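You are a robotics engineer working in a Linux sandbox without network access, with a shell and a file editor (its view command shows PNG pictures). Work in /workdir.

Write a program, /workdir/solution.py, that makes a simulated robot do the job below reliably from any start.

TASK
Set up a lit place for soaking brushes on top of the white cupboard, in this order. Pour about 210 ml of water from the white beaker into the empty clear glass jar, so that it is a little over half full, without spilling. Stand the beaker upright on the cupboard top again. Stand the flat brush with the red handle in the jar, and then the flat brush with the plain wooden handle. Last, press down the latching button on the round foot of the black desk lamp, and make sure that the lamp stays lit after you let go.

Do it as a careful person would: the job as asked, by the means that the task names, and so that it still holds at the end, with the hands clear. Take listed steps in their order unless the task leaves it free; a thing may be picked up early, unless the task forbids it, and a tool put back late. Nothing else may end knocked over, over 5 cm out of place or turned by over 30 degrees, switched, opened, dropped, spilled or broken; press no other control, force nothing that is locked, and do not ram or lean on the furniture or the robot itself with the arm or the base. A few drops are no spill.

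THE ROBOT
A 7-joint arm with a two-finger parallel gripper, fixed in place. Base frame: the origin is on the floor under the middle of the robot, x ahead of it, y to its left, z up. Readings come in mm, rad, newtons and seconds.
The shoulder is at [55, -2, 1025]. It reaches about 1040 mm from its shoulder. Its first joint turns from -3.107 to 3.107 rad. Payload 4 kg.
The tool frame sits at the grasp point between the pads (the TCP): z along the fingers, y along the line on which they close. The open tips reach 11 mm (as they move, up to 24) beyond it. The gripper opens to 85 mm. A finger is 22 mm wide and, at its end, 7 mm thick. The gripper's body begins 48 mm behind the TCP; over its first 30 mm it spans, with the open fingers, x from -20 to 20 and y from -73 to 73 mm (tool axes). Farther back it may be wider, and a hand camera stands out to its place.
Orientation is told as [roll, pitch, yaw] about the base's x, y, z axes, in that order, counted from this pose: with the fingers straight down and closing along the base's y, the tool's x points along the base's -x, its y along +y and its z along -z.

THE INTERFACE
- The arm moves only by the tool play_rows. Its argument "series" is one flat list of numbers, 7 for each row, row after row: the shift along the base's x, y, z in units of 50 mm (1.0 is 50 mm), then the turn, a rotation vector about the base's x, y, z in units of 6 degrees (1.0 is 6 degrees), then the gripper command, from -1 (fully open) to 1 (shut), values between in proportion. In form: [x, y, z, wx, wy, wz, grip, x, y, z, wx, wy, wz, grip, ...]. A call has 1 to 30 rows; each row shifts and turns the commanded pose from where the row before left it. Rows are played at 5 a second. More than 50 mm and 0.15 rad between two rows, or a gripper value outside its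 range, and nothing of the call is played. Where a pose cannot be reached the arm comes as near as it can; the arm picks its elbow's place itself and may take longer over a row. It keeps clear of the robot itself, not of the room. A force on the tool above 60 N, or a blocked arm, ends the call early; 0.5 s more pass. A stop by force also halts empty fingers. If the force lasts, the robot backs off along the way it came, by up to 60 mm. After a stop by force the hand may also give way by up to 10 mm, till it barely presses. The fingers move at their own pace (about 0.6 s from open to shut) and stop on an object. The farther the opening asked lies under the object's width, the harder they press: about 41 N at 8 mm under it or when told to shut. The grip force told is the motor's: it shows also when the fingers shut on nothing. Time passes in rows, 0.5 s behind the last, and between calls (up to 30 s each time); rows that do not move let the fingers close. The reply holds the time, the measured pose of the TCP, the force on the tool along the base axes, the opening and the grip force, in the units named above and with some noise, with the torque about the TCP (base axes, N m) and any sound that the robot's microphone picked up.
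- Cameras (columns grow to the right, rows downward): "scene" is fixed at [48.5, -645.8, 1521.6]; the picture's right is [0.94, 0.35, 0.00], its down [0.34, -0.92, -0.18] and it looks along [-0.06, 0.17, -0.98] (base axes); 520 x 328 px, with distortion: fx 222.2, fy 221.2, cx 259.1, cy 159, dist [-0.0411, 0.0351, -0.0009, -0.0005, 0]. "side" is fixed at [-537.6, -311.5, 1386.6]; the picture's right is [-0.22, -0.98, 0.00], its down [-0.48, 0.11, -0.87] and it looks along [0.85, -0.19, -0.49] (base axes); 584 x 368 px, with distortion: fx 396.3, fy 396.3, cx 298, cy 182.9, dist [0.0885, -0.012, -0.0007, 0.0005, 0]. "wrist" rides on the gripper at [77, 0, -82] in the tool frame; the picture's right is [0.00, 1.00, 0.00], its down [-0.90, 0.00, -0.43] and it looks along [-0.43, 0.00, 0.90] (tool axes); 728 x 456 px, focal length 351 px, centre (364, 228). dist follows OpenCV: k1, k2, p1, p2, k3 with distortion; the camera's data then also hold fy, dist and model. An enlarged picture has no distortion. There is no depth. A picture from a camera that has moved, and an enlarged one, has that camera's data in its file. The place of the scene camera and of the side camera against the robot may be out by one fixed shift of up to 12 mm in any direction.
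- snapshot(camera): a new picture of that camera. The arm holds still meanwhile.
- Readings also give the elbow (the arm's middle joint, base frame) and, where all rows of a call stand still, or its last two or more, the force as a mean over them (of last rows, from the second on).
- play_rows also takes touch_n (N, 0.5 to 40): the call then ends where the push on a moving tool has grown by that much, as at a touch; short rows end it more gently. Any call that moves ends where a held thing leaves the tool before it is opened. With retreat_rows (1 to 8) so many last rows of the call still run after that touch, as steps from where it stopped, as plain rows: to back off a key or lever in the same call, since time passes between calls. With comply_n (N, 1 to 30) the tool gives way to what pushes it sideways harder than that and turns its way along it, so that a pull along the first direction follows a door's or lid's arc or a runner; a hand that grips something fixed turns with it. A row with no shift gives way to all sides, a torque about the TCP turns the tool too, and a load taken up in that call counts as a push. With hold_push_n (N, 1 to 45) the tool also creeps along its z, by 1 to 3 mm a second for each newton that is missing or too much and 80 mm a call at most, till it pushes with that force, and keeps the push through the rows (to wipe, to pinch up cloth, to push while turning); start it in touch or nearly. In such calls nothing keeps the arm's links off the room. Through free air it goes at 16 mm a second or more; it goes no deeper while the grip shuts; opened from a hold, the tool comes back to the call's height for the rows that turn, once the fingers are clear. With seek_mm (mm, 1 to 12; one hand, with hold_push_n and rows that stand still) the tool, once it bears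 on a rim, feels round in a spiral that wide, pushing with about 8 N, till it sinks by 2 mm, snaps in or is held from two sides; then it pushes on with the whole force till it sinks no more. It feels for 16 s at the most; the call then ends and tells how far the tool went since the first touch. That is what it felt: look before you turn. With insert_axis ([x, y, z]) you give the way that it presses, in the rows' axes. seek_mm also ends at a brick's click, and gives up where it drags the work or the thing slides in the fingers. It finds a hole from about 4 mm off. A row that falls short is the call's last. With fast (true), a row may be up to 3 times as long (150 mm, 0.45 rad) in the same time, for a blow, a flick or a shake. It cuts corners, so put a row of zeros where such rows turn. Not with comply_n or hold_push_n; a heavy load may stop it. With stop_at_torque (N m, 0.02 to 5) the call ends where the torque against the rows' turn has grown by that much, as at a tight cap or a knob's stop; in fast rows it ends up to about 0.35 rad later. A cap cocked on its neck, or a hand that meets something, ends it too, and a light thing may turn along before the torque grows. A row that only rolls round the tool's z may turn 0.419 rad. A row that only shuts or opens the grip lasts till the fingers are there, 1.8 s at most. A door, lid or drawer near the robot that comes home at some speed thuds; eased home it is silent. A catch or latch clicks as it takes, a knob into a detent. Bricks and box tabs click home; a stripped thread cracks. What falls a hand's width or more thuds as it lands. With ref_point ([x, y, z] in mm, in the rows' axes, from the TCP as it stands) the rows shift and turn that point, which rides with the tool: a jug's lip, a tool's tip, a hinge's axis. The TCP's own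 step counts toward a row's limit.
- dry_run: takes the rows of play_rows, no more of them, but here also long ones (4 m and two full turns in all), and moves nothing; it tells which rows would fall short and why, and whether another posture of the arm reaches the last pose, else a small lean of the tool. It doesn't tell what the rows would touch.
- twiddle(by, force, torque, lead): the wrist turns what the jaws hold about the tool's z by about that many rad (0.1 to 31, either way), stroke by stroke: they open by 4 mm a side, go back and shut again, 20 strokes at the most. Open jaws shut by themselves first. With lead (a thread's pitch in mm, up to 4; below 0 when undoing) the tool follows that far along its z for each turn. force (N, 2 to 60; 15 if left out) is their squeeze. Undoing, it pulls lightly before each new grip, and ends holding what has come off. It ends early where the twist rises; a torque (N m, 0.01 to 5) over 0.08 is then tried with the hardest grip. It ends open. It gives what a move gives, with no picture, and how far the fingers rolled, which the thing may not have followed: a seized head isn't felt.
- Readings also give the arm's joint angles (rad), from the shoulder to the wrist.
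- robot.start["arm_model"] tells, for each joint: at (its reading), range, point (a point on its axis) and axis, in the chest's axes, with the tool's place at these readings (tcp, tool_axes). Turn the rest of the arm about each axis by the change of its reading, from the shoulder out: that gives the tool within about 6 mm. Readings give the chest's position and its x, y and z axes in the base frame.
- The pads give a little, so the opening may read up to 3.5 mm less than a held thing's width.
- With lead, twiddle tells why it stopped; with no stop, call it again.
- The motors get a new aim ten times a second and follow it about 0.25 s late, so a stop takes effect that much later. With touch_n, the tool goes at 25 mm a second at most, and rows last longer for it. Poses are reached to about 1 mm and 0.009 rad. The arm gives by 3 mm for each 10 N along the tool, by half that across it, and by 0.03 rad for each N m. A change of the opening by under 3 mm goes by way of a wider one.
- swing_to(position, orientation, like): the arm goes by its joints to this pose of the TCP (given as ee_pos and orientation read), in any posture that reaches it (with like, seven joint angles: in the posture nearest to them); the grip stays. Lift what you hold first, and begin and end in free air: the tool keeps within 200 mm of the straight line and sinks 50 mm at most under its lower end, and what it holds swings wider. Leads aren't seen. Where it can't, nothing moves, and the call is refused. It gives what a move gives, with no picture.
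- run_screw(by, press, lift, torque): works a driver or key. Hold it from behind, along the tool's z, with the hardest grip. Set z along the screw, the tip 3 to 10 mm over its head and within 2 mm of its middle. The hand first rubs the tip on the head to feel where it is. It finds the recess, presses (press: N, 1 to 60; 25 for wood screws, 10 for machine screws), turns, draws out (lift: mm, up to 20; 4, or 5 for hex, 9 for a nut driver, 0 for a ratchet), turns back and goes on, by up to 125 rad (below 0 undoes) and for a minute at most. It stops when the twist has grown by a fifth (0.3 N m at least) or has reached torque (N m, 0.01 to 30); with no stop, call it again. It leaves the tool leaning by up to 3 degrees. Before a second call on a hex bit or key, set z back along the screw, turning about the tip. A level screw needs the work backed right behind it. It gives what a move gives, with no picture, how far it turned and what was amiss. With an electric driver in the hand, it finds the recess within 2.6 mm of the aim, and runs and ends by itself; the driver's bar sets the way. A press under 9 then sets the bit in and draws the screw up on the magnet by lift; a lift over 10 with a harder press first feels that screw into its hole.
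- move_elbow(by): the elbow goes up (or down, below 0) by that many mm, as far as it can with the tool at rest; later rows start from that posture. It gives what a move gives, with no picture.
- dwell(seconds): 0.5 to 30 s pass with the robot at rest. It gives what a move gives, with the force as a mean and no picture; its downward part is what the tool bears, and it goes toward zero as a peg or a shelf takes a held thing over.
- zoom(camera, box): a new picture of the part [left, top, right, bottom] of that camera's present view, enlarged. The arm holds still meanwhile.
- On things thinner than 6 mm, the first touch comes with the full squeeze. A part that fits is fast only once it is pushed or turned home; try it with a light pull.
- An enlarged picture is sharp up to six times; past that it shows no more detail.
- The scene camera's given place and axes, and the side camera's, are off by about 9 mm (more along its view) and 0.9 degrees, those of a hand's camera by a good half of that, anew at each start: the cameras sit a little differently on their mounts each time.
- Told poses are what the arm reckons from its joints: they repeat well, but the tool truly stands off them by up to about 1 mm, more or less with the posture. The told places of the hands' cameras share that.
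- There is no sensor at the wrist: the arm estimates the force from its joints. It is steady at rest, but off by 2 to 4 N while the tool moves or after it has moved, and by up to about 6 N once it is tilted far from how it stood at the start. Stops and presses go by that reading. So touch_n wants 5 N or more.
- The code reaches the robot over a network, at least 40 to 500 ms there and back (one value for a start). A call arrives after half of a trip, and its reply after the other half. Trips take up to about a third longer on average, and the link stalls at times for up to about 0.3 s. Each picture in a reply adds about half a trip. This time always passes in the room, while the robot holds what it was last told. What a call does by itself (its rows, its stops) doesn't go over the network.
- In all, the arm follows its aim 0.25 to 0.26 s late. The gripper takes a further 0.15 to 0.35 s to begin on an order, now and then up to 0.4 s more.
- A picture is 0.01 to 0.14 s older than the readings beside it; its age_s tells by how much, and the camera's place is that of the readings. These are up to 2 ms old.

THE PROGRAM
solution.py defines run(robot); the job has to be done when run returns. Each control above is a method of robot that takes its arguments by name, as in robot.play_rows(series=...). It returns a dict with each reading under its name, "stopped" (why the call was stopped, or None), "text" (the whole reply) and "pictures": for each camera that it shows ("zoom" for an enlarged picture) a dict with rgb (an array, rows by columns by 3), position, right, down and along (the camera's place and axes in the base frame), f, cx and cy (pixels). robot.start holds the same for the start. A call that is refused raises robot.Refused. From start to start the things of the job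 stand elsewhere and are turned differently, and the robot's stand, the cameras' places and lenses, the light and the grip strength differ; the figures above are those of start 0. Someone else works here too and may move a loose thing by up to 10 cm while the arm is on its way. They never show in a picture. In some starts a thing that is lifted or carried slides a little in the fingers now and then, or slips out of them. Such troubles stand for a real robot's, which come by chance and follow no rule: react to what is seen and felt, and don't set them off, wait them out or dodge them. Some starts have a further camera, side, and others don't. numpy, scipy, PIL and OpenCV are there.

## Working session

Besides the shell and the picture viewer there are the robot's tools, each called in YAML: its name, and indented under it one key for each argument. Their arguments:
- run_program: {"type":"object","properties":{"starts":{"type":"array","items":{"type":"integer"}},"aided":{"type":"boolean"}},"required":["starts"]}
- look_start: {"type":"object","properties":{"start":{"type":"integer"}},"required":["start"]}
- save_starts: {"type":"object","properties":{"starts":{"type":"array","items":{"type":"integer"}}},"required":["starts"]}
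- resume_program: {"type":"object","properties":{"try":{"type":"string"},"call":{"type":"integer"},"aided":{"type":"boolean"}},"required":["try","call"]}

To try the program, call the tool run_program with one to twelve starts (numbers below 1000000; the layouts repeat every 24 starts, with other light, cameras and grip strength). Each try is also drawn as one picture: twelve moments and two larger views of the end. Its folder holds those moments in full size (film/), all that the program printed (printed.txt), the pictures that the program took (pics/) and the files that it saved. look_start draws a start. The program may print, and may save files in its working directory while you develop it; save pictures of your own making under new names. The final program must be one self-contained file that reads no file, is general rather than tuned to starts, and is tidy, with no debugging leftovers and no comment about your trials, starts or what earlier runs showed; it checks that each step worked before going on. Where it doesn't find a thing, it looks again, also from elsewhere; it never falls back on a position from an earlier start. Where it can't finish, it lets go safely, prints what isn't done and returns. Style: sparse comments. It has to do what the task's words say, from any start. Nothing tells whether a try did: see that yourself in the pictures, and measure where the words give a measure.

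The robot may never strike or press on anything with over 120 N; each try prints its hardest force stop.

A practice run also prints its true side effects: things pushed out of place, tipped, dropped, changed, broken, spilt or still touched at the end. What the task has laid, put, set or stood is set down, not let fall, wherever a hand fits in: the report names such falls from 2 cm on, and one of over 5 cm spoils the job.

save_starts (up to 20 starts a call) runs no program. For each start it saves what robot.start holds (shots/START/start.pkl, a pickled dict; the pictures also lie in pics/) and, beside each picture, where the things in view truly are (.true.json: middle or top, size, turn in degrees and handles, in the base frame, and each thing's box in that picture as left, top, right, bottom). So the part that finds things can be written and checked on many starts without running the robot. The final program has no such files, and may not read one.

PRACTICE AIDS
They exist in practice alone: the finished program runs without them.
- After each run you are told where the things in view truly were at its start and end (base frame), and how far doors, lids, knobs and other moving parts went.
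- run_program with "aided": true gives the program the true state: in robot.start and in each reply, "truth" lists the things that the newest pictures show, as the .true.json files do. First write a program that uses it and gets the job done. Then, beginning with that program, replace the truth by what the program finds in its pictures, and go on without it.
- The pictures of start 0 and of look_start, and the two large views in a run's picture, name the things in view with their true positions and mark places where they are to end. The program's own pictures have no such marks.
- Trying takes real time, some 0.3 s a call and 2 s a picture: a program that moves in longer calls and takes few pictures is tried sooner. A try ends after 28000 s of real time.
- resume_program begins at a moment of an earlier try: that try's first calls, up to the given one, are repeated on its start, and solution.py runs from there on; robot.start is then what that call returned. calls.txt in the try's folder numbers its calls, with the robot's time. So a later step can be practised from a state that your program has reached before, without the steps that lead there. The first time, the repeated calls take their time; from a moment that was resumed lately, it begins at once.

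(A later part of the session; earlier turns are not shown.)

```bash
cd /workdir; grep -v -E "search_ring|= find |> find |pic " runs/050_start314/out.txt | cut -c1-200 | head -120
```

```text
    0 > find_cupboard 
    0  = find_front (V) [  56.3   -3.6 102 -> ([ 377.86 -283.45  800.  ],[-0.01  1.    0.  ]) 
    0 > survey 
    0  > sweep (jar,beaker)
    7   spot foot False [ 664.78 -581.24  812.  ] 
    9   spot foot False [ 664.78 -581.24  812.  ] 
   11   spot foot True [ 630.65 -587.23  812.  ] 
   11   spot jar True [  83.68 -431.12  895.  ] 
   11   spot beaker True [  44.59 -646.39  920.  ] 
   11  = sweep  -> (V0,V1,V2) 2.4s
   11  = find_front (V0,V1,V2) [  56.3   - -> ([ 300.26 -302.24  800.  ],[-0.  1.  0.]) 
   16   spot jar True [  84.39 -425.24  895.  ] 
   21   spot jar True [  93.78 -437.23  895.  ] 
   24   spot beaker True [  46.26 -643.94  920.  ] 
   29   spot beaker True [  48.67 -628.57  920.  ] 
   29  = fit_mount (((V2,band37,<(89, 2)> -> [-7.81  3.94  0.49 -0.01 -0.01  0.  ] 
   29  = find_front (V0,V1,V2) [  56.3   - -> ([ 320.62 -296.43  800.  ],[-0.  1.  0.]) 
   29  spot foot True [ 641.14 -581.58  812.  ] 
   29  = search_brush V0 red [ 104.9  -482.6 -> (None,0.00,False) 
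   29  = search_brush V1 red [ 133.62 -482.6 -> (None,0.00,False) 
   29  = search_brush V2 red [ 331.08 -482.4 -> (([ 490.38 -641.21  805.  ],R),0.86,True) 
   29  spot red True [ 503.72 -542.11  805.  ] 
   29  = search_brush V0 wood [ 104.9  -482. -> (([ 281.93 -488.94  805.  ],R),0.84,True) 
   29  = search_brush V1 wood [ 133.62 -482. -> (([ 283.49 -488.56  805.  ],R),0.54,True) 
   29  = search_brush V2 wood [ 331.08 -482. -> (([ 281.1  -488.25  805.  ],R),0.84,True) 
   29  spot wood True [ 273.23 -588.56  805.  ] 
   29 > fill_jar 
   29  > water_in beaker
   34    spot beaker True [  56.21 -638.68  920.  ] 
   34   = water_level V7 beaker [  56.21 -63 -> 71.25 
   38    spot beaker True [  55.96 -638.45  920.  ] 
   38   = water_level V8 beaker [  55.96 -63 -> 71.47 
   38  = water_in  -> 368.11 
   38  > take_beaker 
   38   = plan_beaker  -> ((400,1,25),[-2.01  0.54 -0.5   1.39 -0.05  0.94  0.77],-8.16) 
   41   play_rows call 19 at [  55.9 -579.8 1052.9] F [0.0, -1.1, -0.6] op 42.4 
   48   spot beaker True [  54.2  -636.69  920.  ] 
   51   play_rows call 23 at [  90.2 -607.   907.9] F [0.8, 0.0, -0.2] op 42.4 
   53   play_rows call 24 at [  89.5 -608.   908.9] F [1.4, -1.3, 2.1] op 7.3 
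   55   = beaker_in_hand V10 ([  89.2 -607.1  9 -> ([ 6.61 45.11 -6.78],R) 
   57  = take_beaker  -> 1 1.0s
   57  > pour 1 368.11 210.00
   57   = plan_pour ([ 6.61 45.11 -6.78],R -> ([ 0.  0. 95.],[-0.77 -0.64  0.  ]) 
   58   play_rows call 28 at [  89.5 -607.1 1033.1] F [1.0, -1.3, -1.3] op 0.0 stopped in row 2: the held thing left the tool; the commanded pose is now the measured one
   58   ! pour Failed('the arm was stopped on its way')
   58  > recover 
   61   play_rows call 30 at [  89.6 -607.2 1033.3] F [1.7, -1.7, 0.4] op 42.1 
   64   spot jar True [  94.74 -426.14  895.  ] 
   64  > water_in beaker
   66    spot beaker True [ 114.54 -551.63  920.  ] 
   69    spot beaker True [ 114.96 -551.6   920.  ] 
   69   = water_level V13 beaker [ 114.96 -5 -> 66.91 
   74    spot beaker True [ 115.09 -552.01  920.  ] 
   74   = water_level V14 beaker [ 115.09 -5 -> 66.71 
   74  = water_in  -> 341.73 
   74  > take_beaker 
   74   = plan_beaker  -> ((400,1,25),[-1.97  0.33 -0.5   1.7  -0.14  0.8   0.73],-6.73) 
   75   play_rows call 40 at [ 115.4 -492.5 1052.6] F [0.5, 0.8, -0.9] op 42.1 
   79   spot beaker True [ 113.33 -549.37  920.  ] 
   82   play_rows call 44 at [ 148.8 -520.   907.6] F [0.7, -1.1, 1.9] op 42.1 
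   84   play_rows call 45 at [ 148.6 -519.8  908.7] F [0.3, -2.0, 2.1] op 7.3 
   86   = beaker_in_hand V16 ([ 148.8 -520.6  9 -> ([ 5.81 44.36 -6.04],R) 
   88  = take_beaker  -> 1 
   88  > pour 1 341.73 210.00
   88   = plan_pour ([ 5.81 44.36 -6.04],R -> ([ 0.  0. 95.],[-0.77 -0.64  0.  ]) 
   92   = beaker_in_hand V17 ([  49.  -304.6 10 -> ([ 5.86 43.71 -6.78],R) 
   92   spot jar True [  94.8  -425.46  895.  ] 
   98   = beaker_in_hand V18 ([ 144.2 -380.5 10 -> ([ 4.52 43.87 -6.08],R) 
  105   = beaker_in_hand V19 ([ 140.4 -384.6 10 -> ([ 4.68 43.83 -5.99],R) 
  105   = ring_shows V19 band37 [  94.8  -4 -> True 
  119  > set_beaker_down 
  122   = beaker_in_hand V20 ([ 144.  -520.6 10 -> ([ 3.74 43.97 -4.76],R) 
  128   play_rows call 63 at [ 143.7 -520.1  926. ] F [0.1, 0.1, -0.4] op 5.7 
  131   play_rows call 64 at [ 144.  -520.5  912.6] F [2.0, -0.2, -0.1] op 5.7 stopped in row 11: the force on the tool changed by as much as was asked; the commanded pose now lies on the row's line, 
  133   play_rows call 65 at [ 144.1 -520.4  912.4] F [0.8, -1.1, -0.5] op 42.1 
  135  > water_in beaker
  138    spot beaker True [ 111.51 -549.63  920.  ] 
  138   = water_level V21 beaker [ 111.51 -5 -> 29.12 
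  143    spot beaker True [ 111.91 -549.92  920.  ] 
  143   = water_level V22 beaker [ 111.91 -5 -> 29.25 
  143  = water_in  -> 132.13 
  143  > water_in jar
  146    spot jar True [  94.33 -425.81  895.  ] 
  146   = water_level V23 jar [  94.33 -425. -> 55.02 
  150    spot jar True [  95.68 -426.12  895.  ] 
  150   = water_level V24 jar [  95.68 -426. -> 54.90 
  150  = water_in  -> 209.10 
  150 > stand_brush red
  150  > fetch red
  155    = search_brush V25 red [ 503.64 -482. -> (([ 491.39 -642.56  805.  ],R),0.88,True) 
  155    spot red True [ 503.98 -543.35  805.  ] 
  155   = search_brush V25 wood [ 273.11 -482 -> (([ 280.96 -489.38  805.  ],R),0.69,True) 
  155   spot wood True [ 272.9  -589.05  805.  ] 
  155   = plan_brush ([ 491.39 -642.56  805 -> None 
  155   = plan_brush ([ 493.16 -614.73  805 -> ((150,30,0,1),[-0.63  0.49  0.    1.68  0.6   0.66  1.95],-12.35) 
  155   = plan_relay ([ 491.39 -642.56  805 -> ((85,0,8,-1),[-0.96  1.02  0.    0.48 -0.1   1.54 -0.74],([ 493.16 -614.73  805.  ],R),None) 
  155   > pick red (85,0,8,-1) [-0.96  1.02  0.    0.48 -0.1   1.54 -0.74]
  157    play_rows call 78 at [ 450.4 -506.6 1006.9] F [0.2, -0.5, 0.4] op 29.9 
  164    play_rows call 82 at [ 497.9 -558.   834.3] F [-0.3, 1.0, -0.1] op 29.9 
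  167    play_rows call 83 at [ 498.2 -558.2  825.9] F [1.5, -1.1, 0.0] op 29.9 stopped in row 10: the force on the tool changed by as much as was asked; the commanded pose now lies on the row's line,
  168    play_rows call 84 at [ 498.3 -558.3  825.9] F [1.5, -2.1, 0.2] op 29.9 
  170    play_rows call 85 at [ 498.3 -558.4  825.9] F [2.1, -0.1, 0.7] op 9.6 
  171   > lay ([ 493.16 -614.73  805.  ],R)
  175    play_rows call 88 at [ 475.5 -532.1  832.1] F [1.4, -1.2, -0.3] op 9.6 
  177    play_rows call 89 at [ 475.4 -532.1  825.6] F [1.0, 0.1, 0.9] op 9.6 
  178    play_rows call 90 at [ 475.5 -531.8  825.4] F [3.7, 0.5, 2.5] op 30.4 
  183    = search_brush V27 red [ 475.75 -482. -> (([ 493.59 -614.39  805.  ],R),0.88,True) 
  183    spot red True [ 475.53 -516.03  805.  ] 
  183   = search_brush V27 wood [ 272.77 -482 -> (([ 280.53 -488.9   805.  ],R),0.62,True) 
  183   spot wood True [ 273.19 -588.63  805.  ] 
  183   = plan_brush ([ 493.59 -614.39  805 -> ((150,30,0,1),[-0.63  0.49  0.    1.69  0.6   0.66  1.96],-13.49) 
  183   > pick red (150,30,0,1) [-0.63  0.49  0.    1.69  0.6   0.66  1.96]
  184    play_rows call 94 at [ 476.  -487.8 1014.8] F [2.0, -1.6, -0.4] op 30.4 
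  198    play_rows call 99 at [ 464.7 -452.7  834.4] F [1.1, 0.1, 1.3] op 30.4 
  201    play_rows call 100 at [ 465.3 -453.   825.6] F [1.6, 0.0, 0.8] op 30.4 stopped in row 11: the force on the tool changed by as much as was asked; the commanded pose now lies on the row's line,
  202    play_rows call 101 at [ 465.2 -452.8  827.9] F [1.5, -1.5, -2.2] op 30.4 
  204    play_rows call 102 at [ 465.2 -452.8  827.8] F [2.2, -1.3, -2.3] op 9.6 
  208  > insert red
  213    spot jar True [  95.5  -426.07  895.  ] 
  213   = brush_in_hand V29 ([ 119.  -395.3 11 -> (([-127.5     0.02  104.99],R),0.51) 
```

```bash
cd /workdir; grep -v -E "search_ring|= find |> find |pic " runs/050_start319/out.txt | cut -c1-200 | head -80; cat runs/050_start319/calls.txt | head -50
```

```text
    0 > find_cupboard 
    0  = find_front (V) [  61.     -5.38 1 -> ([432.74  85.17 800.  ],[-0.71  0.71  0.  ]) 
    0 > survey 
    0  > sweep (jar,beaker)
    7   spot foot False [729.88 -22.63 812.  ] 
    9   spot foot False [729.88 -22.63 812.  ] 
   12   spot foot True [721.7  -31.26 812.  ] 
   12   spot jar True [ 329.27 -450.43  895.  ] 
   12   spot beaker True [ 223.92 -368.77  920.  ] 
   12  = sweep  -> (V0,V1,V2) 2.4s
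   12  = find_front (V0,V1,V2) [  61.      -> ([287.42 -58.48 800.  ],[-0.7   0.71  0.  ]) 
   17   spot jar True [ 329.52 -451.5   895.  ] 
   23   spot jar True [ 332.66 -457.84  895.  ] 
   26   spot beaker True [ 221.98 -372.71  920.  ] 
   31   spot beaker True [ 224.2  -366.74  920.  ] 
   31  = fit_mount (((V0,band37,<(90, 2)> -> [-2.56 -2.12 -5.38 -0.   -0.   -0.01] 
   31  = find_front (V0,V1,V2) [  61.      -> ([286.91 -61.86 800.  ],[-0.71  0.71  0.  ]) 
   31  spot foot True [729.67 -28.43 812.  ] 
   31  = search_brush V0 red [ 373.13 -238.6 -> (([525.37 -63.13 805.  ],R),0.77,True) 
   31  = search_brush V1 red [ 396.26 -215.5 -> (([525.42 -62.71 805.  ],R),0.75,True) 
   31  = search_brush V2 red [538.4  -73.58  -> (([525.29 -63.5  805.  ],R),0.82,True) 
   31  spot red True [ 588.67 -140.84  805.  ] 
   31  = search_brush V0 wood [ 373.13 -238. -> (([ 423.83 -171.53  805.  ],R),0.78,True) 
   31  = search_brush V1 wood [ 396.26 -215. -> (([ 423.2  -171.68  805.  ],R),0.66,True) 
   31  = search_brush V2 wood [538.4  -73.58 -> (([ 423.23 -171.93  805.  ],R),0.71,True) 
   31  spot wood True [ 481.52 -253.21  805.  ] 
   31 > fill_jar 
   31  > water_in beaker
   35    spot beaker True [ 226.76 -370.98  920.  ] 
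   35   = water_level V7 beaker [ 226.76 -37 -> 71.04 
   39    spot beaker True [ 226.79 -371.09  920.  ] 
   39   = water_level V8 beaker [ 226.79 -37 -> 70.49 
   39  = water_in  -> 364.65 
   39  > take_beaker 
   39   = plan_beaker  -> ((250,-1,25),[-1.56  0.19  0.    1.84 -0.49  1.    1.45],-7.03) 
   42   play_rows call 19 at [ 219.9 -339.8 1061.2] F [-1.0, -0.5, 1.8] op 41.6 
   46   spot beaker True [ 226.11 -371.29  920.  ] 
   50   play_rows call 23 at [ 210.4 -414.5  907.9] F [0.0, 1.8, 0.4] op 41.6 
   52   play_rows call 24 at [ 211.1 -414.1  909.4] F [1.4, 1.5, 4.4] op 6.8 
   53   = beaker_in_hand V10 ([ 210.3 -414.8  9 -> ([  5.41 -44.7   -7.5 ],R) 
   56  = take_beaker  -> -1 
   56  > pour -1 364.65 210.00
   56   = plan_pour ([  5.41 -44.7   -7.5  -> ([ 0.  0. 95.],[0.77 0.64 0.  ]) 
   57   play_rows call 28 at [ 210.2 -414.7 1032.8] F [1.0, 1.8, 0.6] op 0.0 stopped in row 1: the held thing left the tool; the commanded pose is now the measured one heard: thud
   57   ! pour Failed('the arm was stopped on its way')
   57  > recover 
   61   play_rows call 30 at [ 210.2 -414.8 1033. ] F [1.2, 2.3, 0.6] op 42.0 
   63   spot jar True [ 333.53 -452.62  895.  ] 
   63  > water_in beaker
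   66    spot beaker False [ 226.11 -371.29  920.  ] 
   71    spot beaker False [ 226.11 -371.29  920.  ] 
   71    > sweep (beaker) -50 60
   73     spot foot False [729.67 -28.43 812.  ] 
   76     spot foot False [729.67 -28.43 812.  ] 
   78     spot foot True [727.67 -26.43 812.  ] 
   78     spot beaker False [ 226.11 -371.29  920.  ] 
   78    = sweep  -> (V14,V15,V16) 1.5s
   87    spot beaker False [ 226.11 -371.29  920.  ] 
   92    spot beaker False [ 226.11 -371.29  920.  ] 
   92    > sweep (beaker) 70 130
   97     spot foot True [731.89 -27.78 812.  ] 
   99     spot foot False [731.89 -27.78 812.  ] 
  102     spot foot False [731.89 -27.78 812.  ] 
  102     spot beaker False [ 226.11 -371.29  920.  ] 
  102    = sweep  -> (V19,V20,V21) 1.6s
  112    spot beaker False [ 226.11 -371.29  920.  ] 
  118    spot beaker False [ 226.11 -371.29  920.  ] 
  118    > sweep (beaker) 0 0
  125     spot foot True [730.88 -28.65 812.  ] 
  127     spot foot True [724.88 -28.65 812.  ] 
  130     spot foot True [730.49 -29.01 812.  ] 
  130     spot beaker False [ 226.11 -371.29  920.  ] 
  130    = sweep  -> (V24,V25,V26) 1.5s
  144    spot beaker False [ 226.11 -371.29  920.  ] 
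  155    spot beaker False [ 226.11 -371.29  920.  ] 
  155    ! find Failed('the beaker is not to be seen')
  155   ! water_in Failed('the beaker is not to be seen')
  155  > recover 
  159   play_rows call 74 at [  62.4 -339.6 1047.4] F [2.1, 3.8, 1.3] op 42.0 
  159  > water_in beaker
1 7.0 s swing_to
2 7.3 s snapshot
3 9.3 s swing_to
4 9.7 s snapshot
5 12.3 s swing_to
6 12.7 s snapshot
7 17.4 s swing_to
8 17.8 s snapshot
9 23.1 s swing_to
10 23.4 s snapshot
11 26.0 s swing_to
12 26.3 s snapshot
13 30.6 s swing_to
14 30.9 s snapshot
15 34.8 s swing_to
16 35.1 s snapshot
17 38.7 s swing_to
18 39.0 s snapshot
19 41.5 s play_rows
20 44.7 s swing_to
21 46.3 s play_rows
22 46.7 s snapshot
23 49.9 s play_rows
24 51.6 s play_rows
25 53.2 s play_rows
26 53.6 s snapshot
27 56.3 s play_rows
28 57.3 s play_rows
29 59.2 s dwell
30 60.6 s play_rows
31 62.6 s swing_to
32 63.0 s snapshot
33 65.7 s swing_to
34 66.0 s snapshot
35 70.8 s swing_to
36 71.2 s snapshot
37 73.4 s swing_to
38 73.8 s snapshot
39 75.7 s swing_to
40 76.1 s snapshot
41 78.5 s swing_to
42 78.8 s snapshot
43 87.0 s swing_to
44 87.3 s snapshot
45 92.2 s swing_to
46 92.5 s snapshot
47 96.6 s swing_to
48 96.9 s snapshot
49 99.3 s swing_to
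50 99.7 s snapshot
```

```bash
cd /workdir; cat dev/s5_job.py
```

```text
# ---------------------------------------------------------------- the job

TITLES = {"beaker": "the beaker", "jar": "the jar", "foot": "the lamp",
          "red": "the red brush", "wood": "the wooden brush"}
WIDTHS = {"red": 24.0, "wood": 30.0}
POUR_LAG, LEAST_PINCH = 7.6, 4.7


class Eye:
    """Finds things with the hand's camera and keeps the room's model up to date."""

    def __init__(self, robot, arm):
        self.robot, self.arm, self.room = robot, arm, None
        self.mount = np.zeros(6)
        self.sightings = {name: [] for name in RINGS}
        self.lying = {}

    def see(self):
        picture = self.robot.snapshot(camera="wrist")["pictures"]["wrist"]
        return View(picture, self.mount, self.arm.measured, self.arm.opening)

    def look(self, *place, **wishes):
        """A view as plan_look is asked for it, or None if the hand cannot get there."""
        q = plan_look(self.arm, *place, **wishes)
        if q is None:
            return None
        try:
            self.arm.travel(q)
        except NoWay:
            return None
        return self.see()

    def middle(self, name):
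        if name in self.room.places:
            return self.room.places[name] + UP * RINGS[name].height
        return brush_middle(self.lying[name]) if name in self.lying else None

    def strip(self, point, half_length):
        """A rectangle over the whole depth of the top."""
        room = self.room
        middle = room.front + room.along * dot(point - room.front, room.along) - room.out * (TOP_DEPTH / 2 - 15)
        return middle, (room.along, room.out), (half_length, TOP_DEPTH / 2 + 20)

    def spot(self, name, views, anywhere=False):
        """Notes where the views show a thing, if they do; it is sought near its last place or anywhere."""
        if name in WIDTHS:
            areas = [self.strip(view.aim(), 450) if anywhere else self.strip(self.middle(name), 240) for view in views]
            brush, _, sure = max((search_brush(view, name, *area) for view, area in zip(views, areas)),
                                 key=lambda found: found[1])
            if brush is not None and (sure or anywhere):
                self.lying[name] = brush
                return True
            return False
        ring, series, seen = RINGS[name], self.sightings[name], []
        for view in views:
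            area = self.strip(view.aim(), 520) if anywhere else (self.middle(name), np.eye(3), (115, 115))
            centre, radius, share = search_ring(view, ring, *area)
            if share > ring.least_share:
                seen.append((share, view, centre, trace_ring(view, ring, centre, radius)))
        for _, view, centre, pixels in sorted(seen, key=lambda found: found[0]):
            place = at_height(centre, TOP) if pixels is None else ring_place(view, ring, pixels)[0]
            if series and norm(place - self.room.places[name]) > 25:
                series.clear()
            self.room.places[name] = place
            if pixels is not None:
                series.append((view, ring, pixels))
        return bool(seen)

    def sweep(self, names, further=0.0, nearer=0.0):
        """Looks over the top, with the views shifted further along it and nearer to its front by so much."""
        room, views = self.room, []
        start = room.front + room.along * (dot(self.arm.kinematics.shoulder - room.front, room.along) + further)
        for along, back in ((30, 330), (60, 170), (260, 250)):
            view = self.look(start + room.along * along - room.out * (back - nearer), 420, 15, facing=-room.out)
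            if view:
                views.append(view)
                self.spot("foot", [view], "foot" not in room.places)
        if not views:
            raise Failed("the hand cannot look over the top")
        for name in names:
            self.spot(name, views, True)
        return views

    def find(self, name, distance, slant, unlike=(), like=None):
        """A near view of a thing. Where it does not show, the hand looks from other sides and over the whole top."""
        unlike, misses = list(unlike), 0
        for _ in range(8):
            if misses in (2, 4, 6) or self.middle(name) is None:
                self.sweep([name], *((120, 0), (-50, 60), (70, 130), (0, 0))[misses // 2])
            target, wider = self.middle(name), misses % 2
            view = target is not None and self.look(target, distance * (1 + 0.3 * wider), slant + 12 * wider, (name,),
                                                    unlike, like, beam=45 if name in RINGS else 25)
            if not view or not self.spot(name, [view]):
                misses += 1
                unlike.append(self.arm.pose[1])
            elif norm(self.middle(name) - target) < 45:
                return view
        raise Failed(f"{TITLES[name]} is not to be seen")

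    def find_cupboard(self):
        arm, pictures = self.arm, self.robot.start["pictures"]
        shoulder, (p, R) = arm.kinematics.shoulder, arm.pose
        views = [View(pictures["wrist"], self.mount, arm.measured, arm.opening)]
        inward = unit(level(shoulder - p))
        front = find_front(views, shoulder)
        for roll, pitch in ((50, 0), (-50, 0), (0, 25), (0, -25)):
            if front is None:
                arm.move([(p + 40 * (inward + UP), turn_about(np.cross(inward, UP), pitch) @ turn_about(UP, roll) @ R)])
                views.append(self.see())
                front = find_front(views, shoulder)
        if front is None:
            raise Failed("the cupboard is not to be seen")
        fixed = [View(picture) for camera, picture in pictures.items() if camera != "wrist"]
        self.room = arm.room = Room(*front, [view.told[0] for view in fixed])
        for view in sorted(fixed, key=lambda view: -view.told[1][2, 2]) + views:
            centre, _, share = search_ring(view, RINGS["foot"], *self.strip(shoulder, 900))
            if share > RINGS["foot"].least_share:
                self.room.places["foot"] = at_height(centre, TOP)

    def note_front(self, views):
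        front = find_front(views, self.arm.kinematics.shoulder)
        if front:
            self.room.set_front(*front)

    def survey(self):
        """Finds everything, and the camera's offset on its mount from how the rims show in different views."""
        room, names = self.room, ("jar", "beaker")
        views = self.sweep(names)
        self.note_front(views)
        for name in names:
            self.find(name, 190, 8)
            self.find(name, 240, 30, [self.arm.pose[1]])
        series = [self.sightings[name] for name in names]
        if min(map(len, series)) < 2:
            raise Failed("the rims do not show clearly")
        self.mount[:] = fit_mount(series)
        places = np.array([[ring_place(*sighting)[0] for sighting in sightings[-2:]] for sightings in series])
        if norm(places[:, 0] - places[:, 1]).max() > 3:
            for sightings in series:
                sightings.clear()
            raise Failed("the views do not agree")
        room.places.update(zip(names, places.mean(1)))
        self.note_front(views)
        for name in ("foot", *WIDTHS):
            self.spot(name, views, True)

    def water_in(self, name):
        """The millilitres in the jar or the beaker, once two views agree on the level; else None."""
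        heights, unlike = [], []
        for slant in (32, 24, 40, 32, 20, 36):
            view = self.find(name, 230, slant, unlike)
            unlike.append(self.arm.pose[1])
            height = water_level(view, name, self.room.places[name])
            if height is not None:
                agreeing = [other for other in heights if abs(other - height) < 2.5]
                if agreeing:
                    return water_ml(name, np.mean(agreeing + [height]))
                heights.append(height)
        return None

    def standing(self, name, views=()):
        """The ends of a brush if it stands in the jar, else None."""
        views, unlike = list(views), []
        for slant in (35, 45, 25):
            view = self.look(self.room.places["jar"] + UP * 120, 310, slant, skip=("jar", "standing"), unlike=unlike)
            unlike.append(self.arm.pose[1])
            if view and self.spot("jar", [view]):
                views = views[-1:] + [view]
                ends, mark = search_standing(views, name, self.room.places["jar"])
                if mark > 0.47:
                    return ends
        return None

    def find_button(self):
        """The button's top, once two views agree on it. While it is in doubt, the whole foot is kept in view."""
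        view, foot, unlike = self.find("foot", 280, 25), self.room.places["foot"], []
        button, margin = search_button(view, foot)
        for slant in (15, 40, 28, 15, 35, 22):
            view = self.look(button if margin > 0.12 else foot + UP * BUTTON_HEIGHT, 180, slant, ("foot",), unlike)
            unlike.append(self.arm.pose[1])
            if view:
                before, (button, margin) = button, search_button(view, foot)
                if margin > 0.1 and norm(button - before) < 6:
                    return button
        raise Failed("the lamp's button is not to be seen")


class Job:
    def __init__(self, robot):
        self.robot, self.arm = robot, Arm(robot)
        self.eye = Eye(robot, self.arm)
        self.holds, self.held, self.home, self.way = None, None, None, []
        self.has_tipped, self.pinch_doubts = False, 0
        self.reached_jar, self.missed, self.blocked = False, 0, []
        self.unlit, self.faults = None, []

    @property
    def room(self):
        return self.arm.room

    def persist(self, step, tries):
        """Repeats a step, from a safe state, till it goes through."""
        for attempt in range(tries):
            try:
                return step(attempt)
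            except (Failed, self.robot.Refused) as trouble:
                if attempt == tries - 1:
                    raise
                print(f"Trying again: {trouble}.")
                self.recover()

    def hold(self, name, held):
        self.holds, self.held, self.arm.load = name, held, np.zeros((0, 4))
        if name in WIDTHS:
            balls = brush_balls(WIDTHS[name])
            self.arm.load = np.c_[held[0] + balls[:, :3] @ held[1].T, balls[:, 3]]

    def has_lost_hold(self):
        return self.holds is not None and self.arm.opening < 2.5

    def check_hold(self):
        if self.has_lost_hold():
            raise Failed("the fingers are empty")

    def back_out(self):
        way, self.way = self.way, []
        self.arm.retrace(way)

    def release(self, opening, way):
        self.arm.open_to(opening)
        self.hold(None, None)
        self.way = way
        self.back_out()

    def recover(self):
        for _ in range(2):
            with suppress(Failed, self.robot.Refused):
                return self.make_safe()
        self.make_safe()

    def make_safe(self):
        self.arm.wait(1.0)
        if self.has_lost_hold():
            print(f"{TITLES[self.holds].capitalize()} has slipped out of the fingers.")
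        if self.holds is None or self.has_lost_hold():
            self.release(max(self.arm.opening, PINCH_OPENING if self.holds == "beaker" else BRUSH_OPENING), self.way)
        elif self.holds == "beaker":
            self.set_beaker_down()
        else:
            self.back_out()

    def let_go(self):
        self.recover()
        if self.holds:
            self.put_brush_back()

    def get_bearings(self):
        self.eye.find_cupboard()
        self.persist(lambda _: self.eye.survey(), 3)

    # ---- pouring

    def fill_jar(self):
        eye, at_first, filled = self.eye, 0.0, 0.0
        for _ in range(7):
            water = self.persist(lambda _: eye.water_in("beaker"), 2) or at_first - filled
            if water <= 0:
                raise Failed("the water in the beaker is not to be seen")
            at_first, self.has_tipped = at_first or water, False
            try:
                self.pour(self.take_beaker(), water, WANTED_ML - filled)
                self.set_beaker_down()
            except (Failed, self.robot.Refused) as trouble:
                print(f"Pouring was interrupted: {trouble}.")
                self.recover()
                self.persist(lambda _: eye.find("jar", 220, 12), 2)
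            if not self.has_tipped:
                continue
            left, in_jar = self.persist(lambda _: (eye.water_in("beaker"), eye.water_in("jar")), 2)
            if left is None and in_jar is None:
                raise Failed("the water is not to be seen")
            filled = max(in_jar or 0, 0 if left is None else filled + water - left)
            if filled > WANTED_ML - 25:
                print(f"The jar holds about {in_jar or filled:.0f} ml.")
                if left and in_jar and at_first - left - in_jar > 20:
                    self.faults.append(f"about {at_first - left - in_jar:.0f} ml of water seem to have been spilled")
                return
        raise Failed("too little water has reached the jar")

    def take_beaker(self):
        """Pinches the beaker's wall and lifts it; tells on which side of the lip the camera is."""
        arm, room, eye = self.arm, self.room, self.eye
        plan, expected = plan_beaker(arm), room.places["beaker"]
        if not plan:
            raise Failed("the beaker is out of reach")
        options, q, _ = plan
        arm.open_to(PINCH_OPENING)
        arm.travel(q)
        self.way = way_to_beaker(beaker_grip(expected, *options)[0])[:3]
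        arm.move(self.way[:2], 20)
        if not eye.spot("beaker", [eye.see()]) or norm(room.places["beaker"] - expected) > 8:
            raise Failed("the beaker has been moved")
        grip, self.home = beaker_grip(room.places["beaker"], *options)
        *self.way, lifted = way_to_beaker(grip)
        arm.move([grip], 8, touch_n=9)
        arm.open_to(0)
        if not LEAST_PINCH < arm.opening < 13:
            arm.open_to(PINCH_OPENING)
            raise Failed("the fingers have missed the beaker's wall")
        self.hold("beaker", relative(grip, sagged(grip, self.home)))
        self.way = [lifted, grip]
        arm.move([shifted(grip, UP * 25)], 8)
        if not self.beaker_hangs_well(eye.see()):
            self.lower_beaker(self.home)
            raise Failed("the beaker has slid in the fingers")
        arm.move([lifted], 20)
        self.way = []
        return options[1]

    def beaker_hangs_well(self, view):
        """Measures how the beaker hangs. If its rim is not found, it is taken to have slid to the fingertips."""
        self.check_hold()
        held, thin = beaker_in_hand(view, self.arm.measured, self.held), self.arm.opening < LEAST_PINCH
        if held is None and (thin or self.pinch_doubts < 2):
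            self.pinch_doubts += 1
            held = at_fingertips(self.held)
        self.hold("beaker", held or self.held)
        return pinch_depth(self.held) > 0

    def see_past_beaker(self):
        view = self.eye.see()
        if not self.beaker_hangs_well(view):
            raise Failed("the beaker has slid in the fingers")
        view.hide([beaker_balls()[:, :3] * [1.08, 1.08, 1] + UP * 2], carried(self.arm.measured, self.held))
        return view

    def carry(self, beakers, mm, rad):
        self.arm.move([holding(beaker, self.held) for beaker in beakers], mm, rad)

    def pour(self, side, water, wanted):
        room, onset, doubted = self.room, brimming_tilt(water), False
        for _ in range(5):
            plan, expected = plan_pour(self.arm, self.held, side), room.places["jar"]
            if not plan:
                raise Failed("the beaker cannot be tipped over the jar")
            offset, way = plan
            self.carry(way_to_jar(expected + offset, way, side, onset - 5)[:1], 18, 0.06)
            if not self.eye.spot("jar", [self.see_past_beaker()]):
                raise Failed("the jar has been moved")
            if norm(room.places["jar"] - expected) > 6:
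                doubted = False
                continue
            mouth = room.places["jar"] + offset
            path = way_to_jar(mouth, way, side, onset - 5)
            self.way = [holding(beaker, self.held) for beaker in path]
            self.carry(path[1:3], 15, 0.045)
            self.carry(path[3:4], 10, 0.03)
            self.see_past_beaker()
            self.carry(path[4:], 4, 0.01)
            self.arm.wait(1.5)
            if ring_shows(self.see_past_beaker(), RINGS["jar"], room.places["jar"]) or doubted:
                break
            doubted = True
            self.back_out()
        else:
            raise Failed("the jar does not stay in place")
        self.has_tipped = True
        rows = pouring(mouth, way, onset, brimming_tilt(water - wanted) + POUR_LAG)
        if self.arm.play([holding(beaker, self.held) for beaker in rows]):
            self.arm.wait(2.0)
        self.carry([over_jar(mouth, way, 12, onset - 13, 18)], 10, 0.04)
        self.way = self.way[:3]
        self.back_out()

    def set_beaker_down(self):
        """Stands the beaker where it stood, or as near to there as the top is free."""
        self.back_out()
        for shift in free_spots(self.room, self.home, self.held, self.eye.lying.values()):
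            place = shifted(self.home, shift)
            self.carry([shifted(place, UP * CARRY)], 20, 0.08)
            self.beaker_hangs_well(self.eye.see())
            if self.lower_beaker(place):
                return
            self.back_out()
        raise Failed("there is no room for the beaker")

    def lower_beaker(self, place):
        """Lets go once the top is felt to bear the beaker. False if something higher is met."""
        arm, down = self.arm, holding(place, self.held)
        self.way = [shifted(down, UP * CARRY), down]
        if arm.follow([shifted(down, UP * 12)], 10, touch_n=9):
            arm.follow([shifted(down, UP * (pinch_depth(self.held) - 20))], 2, touch_n=8)
        if arm.pose[0][2] - down[0][2] > 10 and not self.has_lost_hold():
            return False
        self.room.places["beaker"] = at_height(place[0], TOP)
        self.release(PINCH_OPENING, way_to_beaker(arm.pose)[:3])
        return True

    # ---- the brushes

    def stand_brush(self, name):
        self.reached_jar, self.missed, self.blocked = False, 0, []

        def attempt(_):
            if self.holds is None and not (self.reached_jar and self.stands(name)):
                self.reached_jar = False
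                self.fetch(name)
            if self.holds and not self.stands(name, [self.insert(name)]):
                raise Failed(f"{TITLES[name]} does not stand in the jar")

        self.persist(attempt, 8)

    def stands(self, name, views=()):
        ends = self.eye.standing(name, views)
        self.room.standing = self.room.standing[:list(WIDTHS).index(name)]
        if ends is not None:
            self.room.standing.append(ends)
            self.eye.lying.pop(name, None)
        return ends is not None

    def fetch(self, name):
        """Takes a brush up by its handle; one that lies awkwardly is first laid down anew or drawn clear."""
        arm, eye = self.arm, self.eye
        for _ in range(5):
            view = eye.find(name, 300, 8)
            for other in set(eye.lying) - {name}:
                eye.spot(other, [view])
            scene = eye.lying[name], [brush for other, brush in eye.lying.items() if other != name], WIDTHS[name]
            if plan := plan_brush(arm, *scene):
                self.pick(name, *plan[:2])
                return self.back_out()
            if plan := plan_relay(arm, *scene):
                self.relay(name, *plan)
            elif plan := plan_drag(arm, *scene):
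                self.drag(name, *plan)
            else:
                break
        raise Failed(f"{TITLES[name]} cannot be gripped where it lies")

    def relay(self, name, options, q, place, over_place):
        self.pick(name, options, q)
        if over_place is not None:
            self.back_out()
            self.arm.travel(over_place)
        self.lay(place)

    def drag(self, name, options, q, pull):
        arm = self.arm
        arm.open_to(0)
        arm.travel(q)
        hover, near, pressed = self.way = way_to_press(*options)
        arm.move([hover, near], 8, touch_n=9)
        arm.follow([pressed], 1.5, touch_n=6)
        arm.move([shifted(arm.pose, UP * 2)], 2)
        start = arm.pose[0]
        arm.follow([shifted(arm.pose, pull)], 5, touch_n=9)
        drawn = level(arm.pose[0] - start)
        self.eye.lying[name] = shifted(self.eye.lying[name], drawn)
        self.way = [shifted(pose, drawn) for pose in self.way]
        self.back_out()

    def pick(self, name, options, q):
        arm, expected = self.arm, self.eye.lying[name]
        arm.open_to(BRUSH_OPENING)
        arm.travel(q)
        self.way = way_to_brush(brush_grip(expected, *options))[:3]
        arm.move(self.way[:2], 20)
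        line = brush_middle(expected), -expected[1][:, 2]
        brush, mark, _ = fit_lying(self.eye.see(), name, *line, np.arange(-6, 7, 2.0))
        if mark < 0.42 or norm(brush[0] - expected[0]) > 9:
            raise Failed(f"{TITLES[name]} has been moved")
        *self.way, low, high = way_to_brush(brush_grip(brush, *options))
        grip = self.way[2]
        arm.move([shifted(grip, UP * 7)], 8, touch_n=9)
        arm.follow([shifted(grip, -UP * 9)], 1.5, touch_n=6)
        if arm.pose[0][2] - grip[0][2] > 4.5:
            raise Failed(f"something is in the way of the fingers at {TITLES[name]}")
        closing_drop = 1.0 - 10 * abs(grip[1][2, 1])
        arm.move([shifted(arm.pose, UP * (1.0 + closing_drop - 0.7 * min(self.missed, 2)))], 3)
        arm.open_to(0)
        if not 6 < arm.opening < 13.5:
            self.missed += 1
            raise Failed(f"the fingers have missed {TITLES[name]}")
        self.hold(name, relative(arm.measured, brush))
        self.home, self.way = (brush, q), [high, low, grip]
        arm.move([low], 8)

    def see_brush(self, view):
        """Measures how the brush sits in the fingers, and tells by how much that has changed."""
        self.check_hold()
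        before = self.held
        held, mark = brush_in_hand(View(view.picture, view.mount), self.arm.measured, self.holds, before)
        if mark > 0.3:
            self.hold(self.holds, held)
        return norm(self.held[0] - before[0])

    def lay(self, place):
        arm, name, down = self.arm, self.holds, holding(place, self.held)
        self.way = [shifted(arm.pose, UP * 80), arm.pose, *way_to_lay(arm.pose, down)]
        arm.move(self.way[2:4], 20)
        self.way = [shifted(down, UP * 100), down]
        if arm.follow([shifted(down, UP * 7)], 8, touch_n=9):
            arm.follow([shifted(down, -UP * 1.5)], 1.5, touch_n=6)
        self.eye.lying[name] = place
        self.release(BRUSH_OPENING, way_to_brush(arm.pose)[:3])

    def put_brush_back(self):
        place, q = self.home
        self.arm.travel(q)
        self.lay(place)

    def insert(self, name):
        """Lowers the brush to the jar's floor and lets go; gives a view from the withdrawn hand."""
        arm, room, width = self.arm, self.room, WIDTHS[name]

        def planned():
            plan = plan_standing(arm, self.held, width, self.blocked)
            if not plan:
                self.put_brush_back()
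                raise Failed(f"{TITLES[name]} cannot be stood up from this grip")
            return plan

        expected = room.places["jar"]
        view = self.eye.find("jar", 300, 20, like=planned()[1])
        self.see_brush(view)
        if room.standing and norm(room.places["jar"] - expected) > 10:
            self.stands("red", [view])
        self.reached_jar = True
        for _ in range(3):
            plan = planned()
            arm.travel(plan[1])
            if self.see_brush(self.eye.see()) < 12:
                break
        goal = standing_brush(room.places["jar"], *plan[0], width)
        above, entry, down, *away = way_into_jar(room.places["jar"], goal, self.held)
        self.way = [above, entry, down]
        arm.move([above], 12)
        if arm.follow([entry, shifted(down, UP * 8)], 8, touch_n=7):
            arm.follow([shifted(down, -UP * 8)], 1.5, touch_n=5)
        self.check_hold()
        if arm.pose[0][2] - down[0][2] > 15:
            self.blocked.append(plan[0][0])
            raise Failed(f"{TITLES[name]} has met something in the jar")
        arm.move([shifted(arm.pose, UP * 1.5)], 2)
        self.release(BRUSH_OPENING, away[::-1] + [arm.pose])
        room.standing.append((goal[0], goal[0] + goal[1][:, 2] * BRUSH_LENGTH))
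        return self.eye.see()

    # ---- the lamp

    def light_lamp(self):
        def attempt(count):
            if not self.lamp_is_lit():
                self.press_button(min(11 + 5 * count, 26))
                if not self.lamp_is_lit():
                    raise Failed("the lamp has not stayed lit")

        self.persist(attempt, 5)

    def lamp_is_lit(self):
        """Compares the view with the one taken from the same place before the first press."""
        if self.unlit is None:
            return False
        q, dark = self.unlit
        self.arm.open_to(0)
        self.arm.travel(q)
        self.arm.wait(3.0)
        return brightening(dark, self.eye.see()) > 0.15

    def press_button(self, force):
        arm, eye = self.arm, self.eye
        button = eye.find_button()
        plan = plan_button(arm, button)
        if not plan:
            raise Failed("the lamp's button is out of reach")
        options, q, _ = plan
        arm.open_to(0)
        arm.travel(q)
        view = eye.see()
        self.unlit = self.unlit or (q, view)
        seen, margin = search_button(view, self.room.places["foot"])
        if margin > 0.1 and norm(seen - button) < 5:
            button = (button + seen) / 2
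        hover, near, pressed = self.way = way_to_press(button, *options)
        arm.move([hover, near], 8, touch_n=9)
        arm.follow([shifted(pressed, -UP * (2 + 0.45 * force))], 1.5, touch_n=force)
        self.back_out()

    def check_jar(self):
        self.arm.open_to(85)
        for name in WIDTHS:
            if self.eye.standing(name) is None:
                raise Failed(f"{TITLES[name]} no longer stands in the jar")


def run(robot):
    job = Job(robot)
    steps = [("finding the things", job.get_bearings),
             ("pouring the water and standing the beaker down", job.fill_jar),
             ("standing the red brush in the jar", lambda: job.stand_brush("red")),
             ("standing the wooden brush in the jar", lambda: job.stand_brush("wood")),
             ("switching the lamp on", job.light_lamp),
             ("checking that the brushes still stand", job.check_jar)]
    for done, (_, step) in enumerate(steps):
        try:
            step()
        except Exception as trouble:
            print(f"Stopped: {trouble}. Not done: {'; '.join(title for title, _ in steps[done:])}.")
            try:
                job.let_go()
            except (Failed, robot.Refused) as trouble:
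                print(f"The hand could not be cleared: {trouble}.")
            return
    print(", but ".join(["Both brushes stand in the water and the lamp is lit", *job.faults]) + ".")
```

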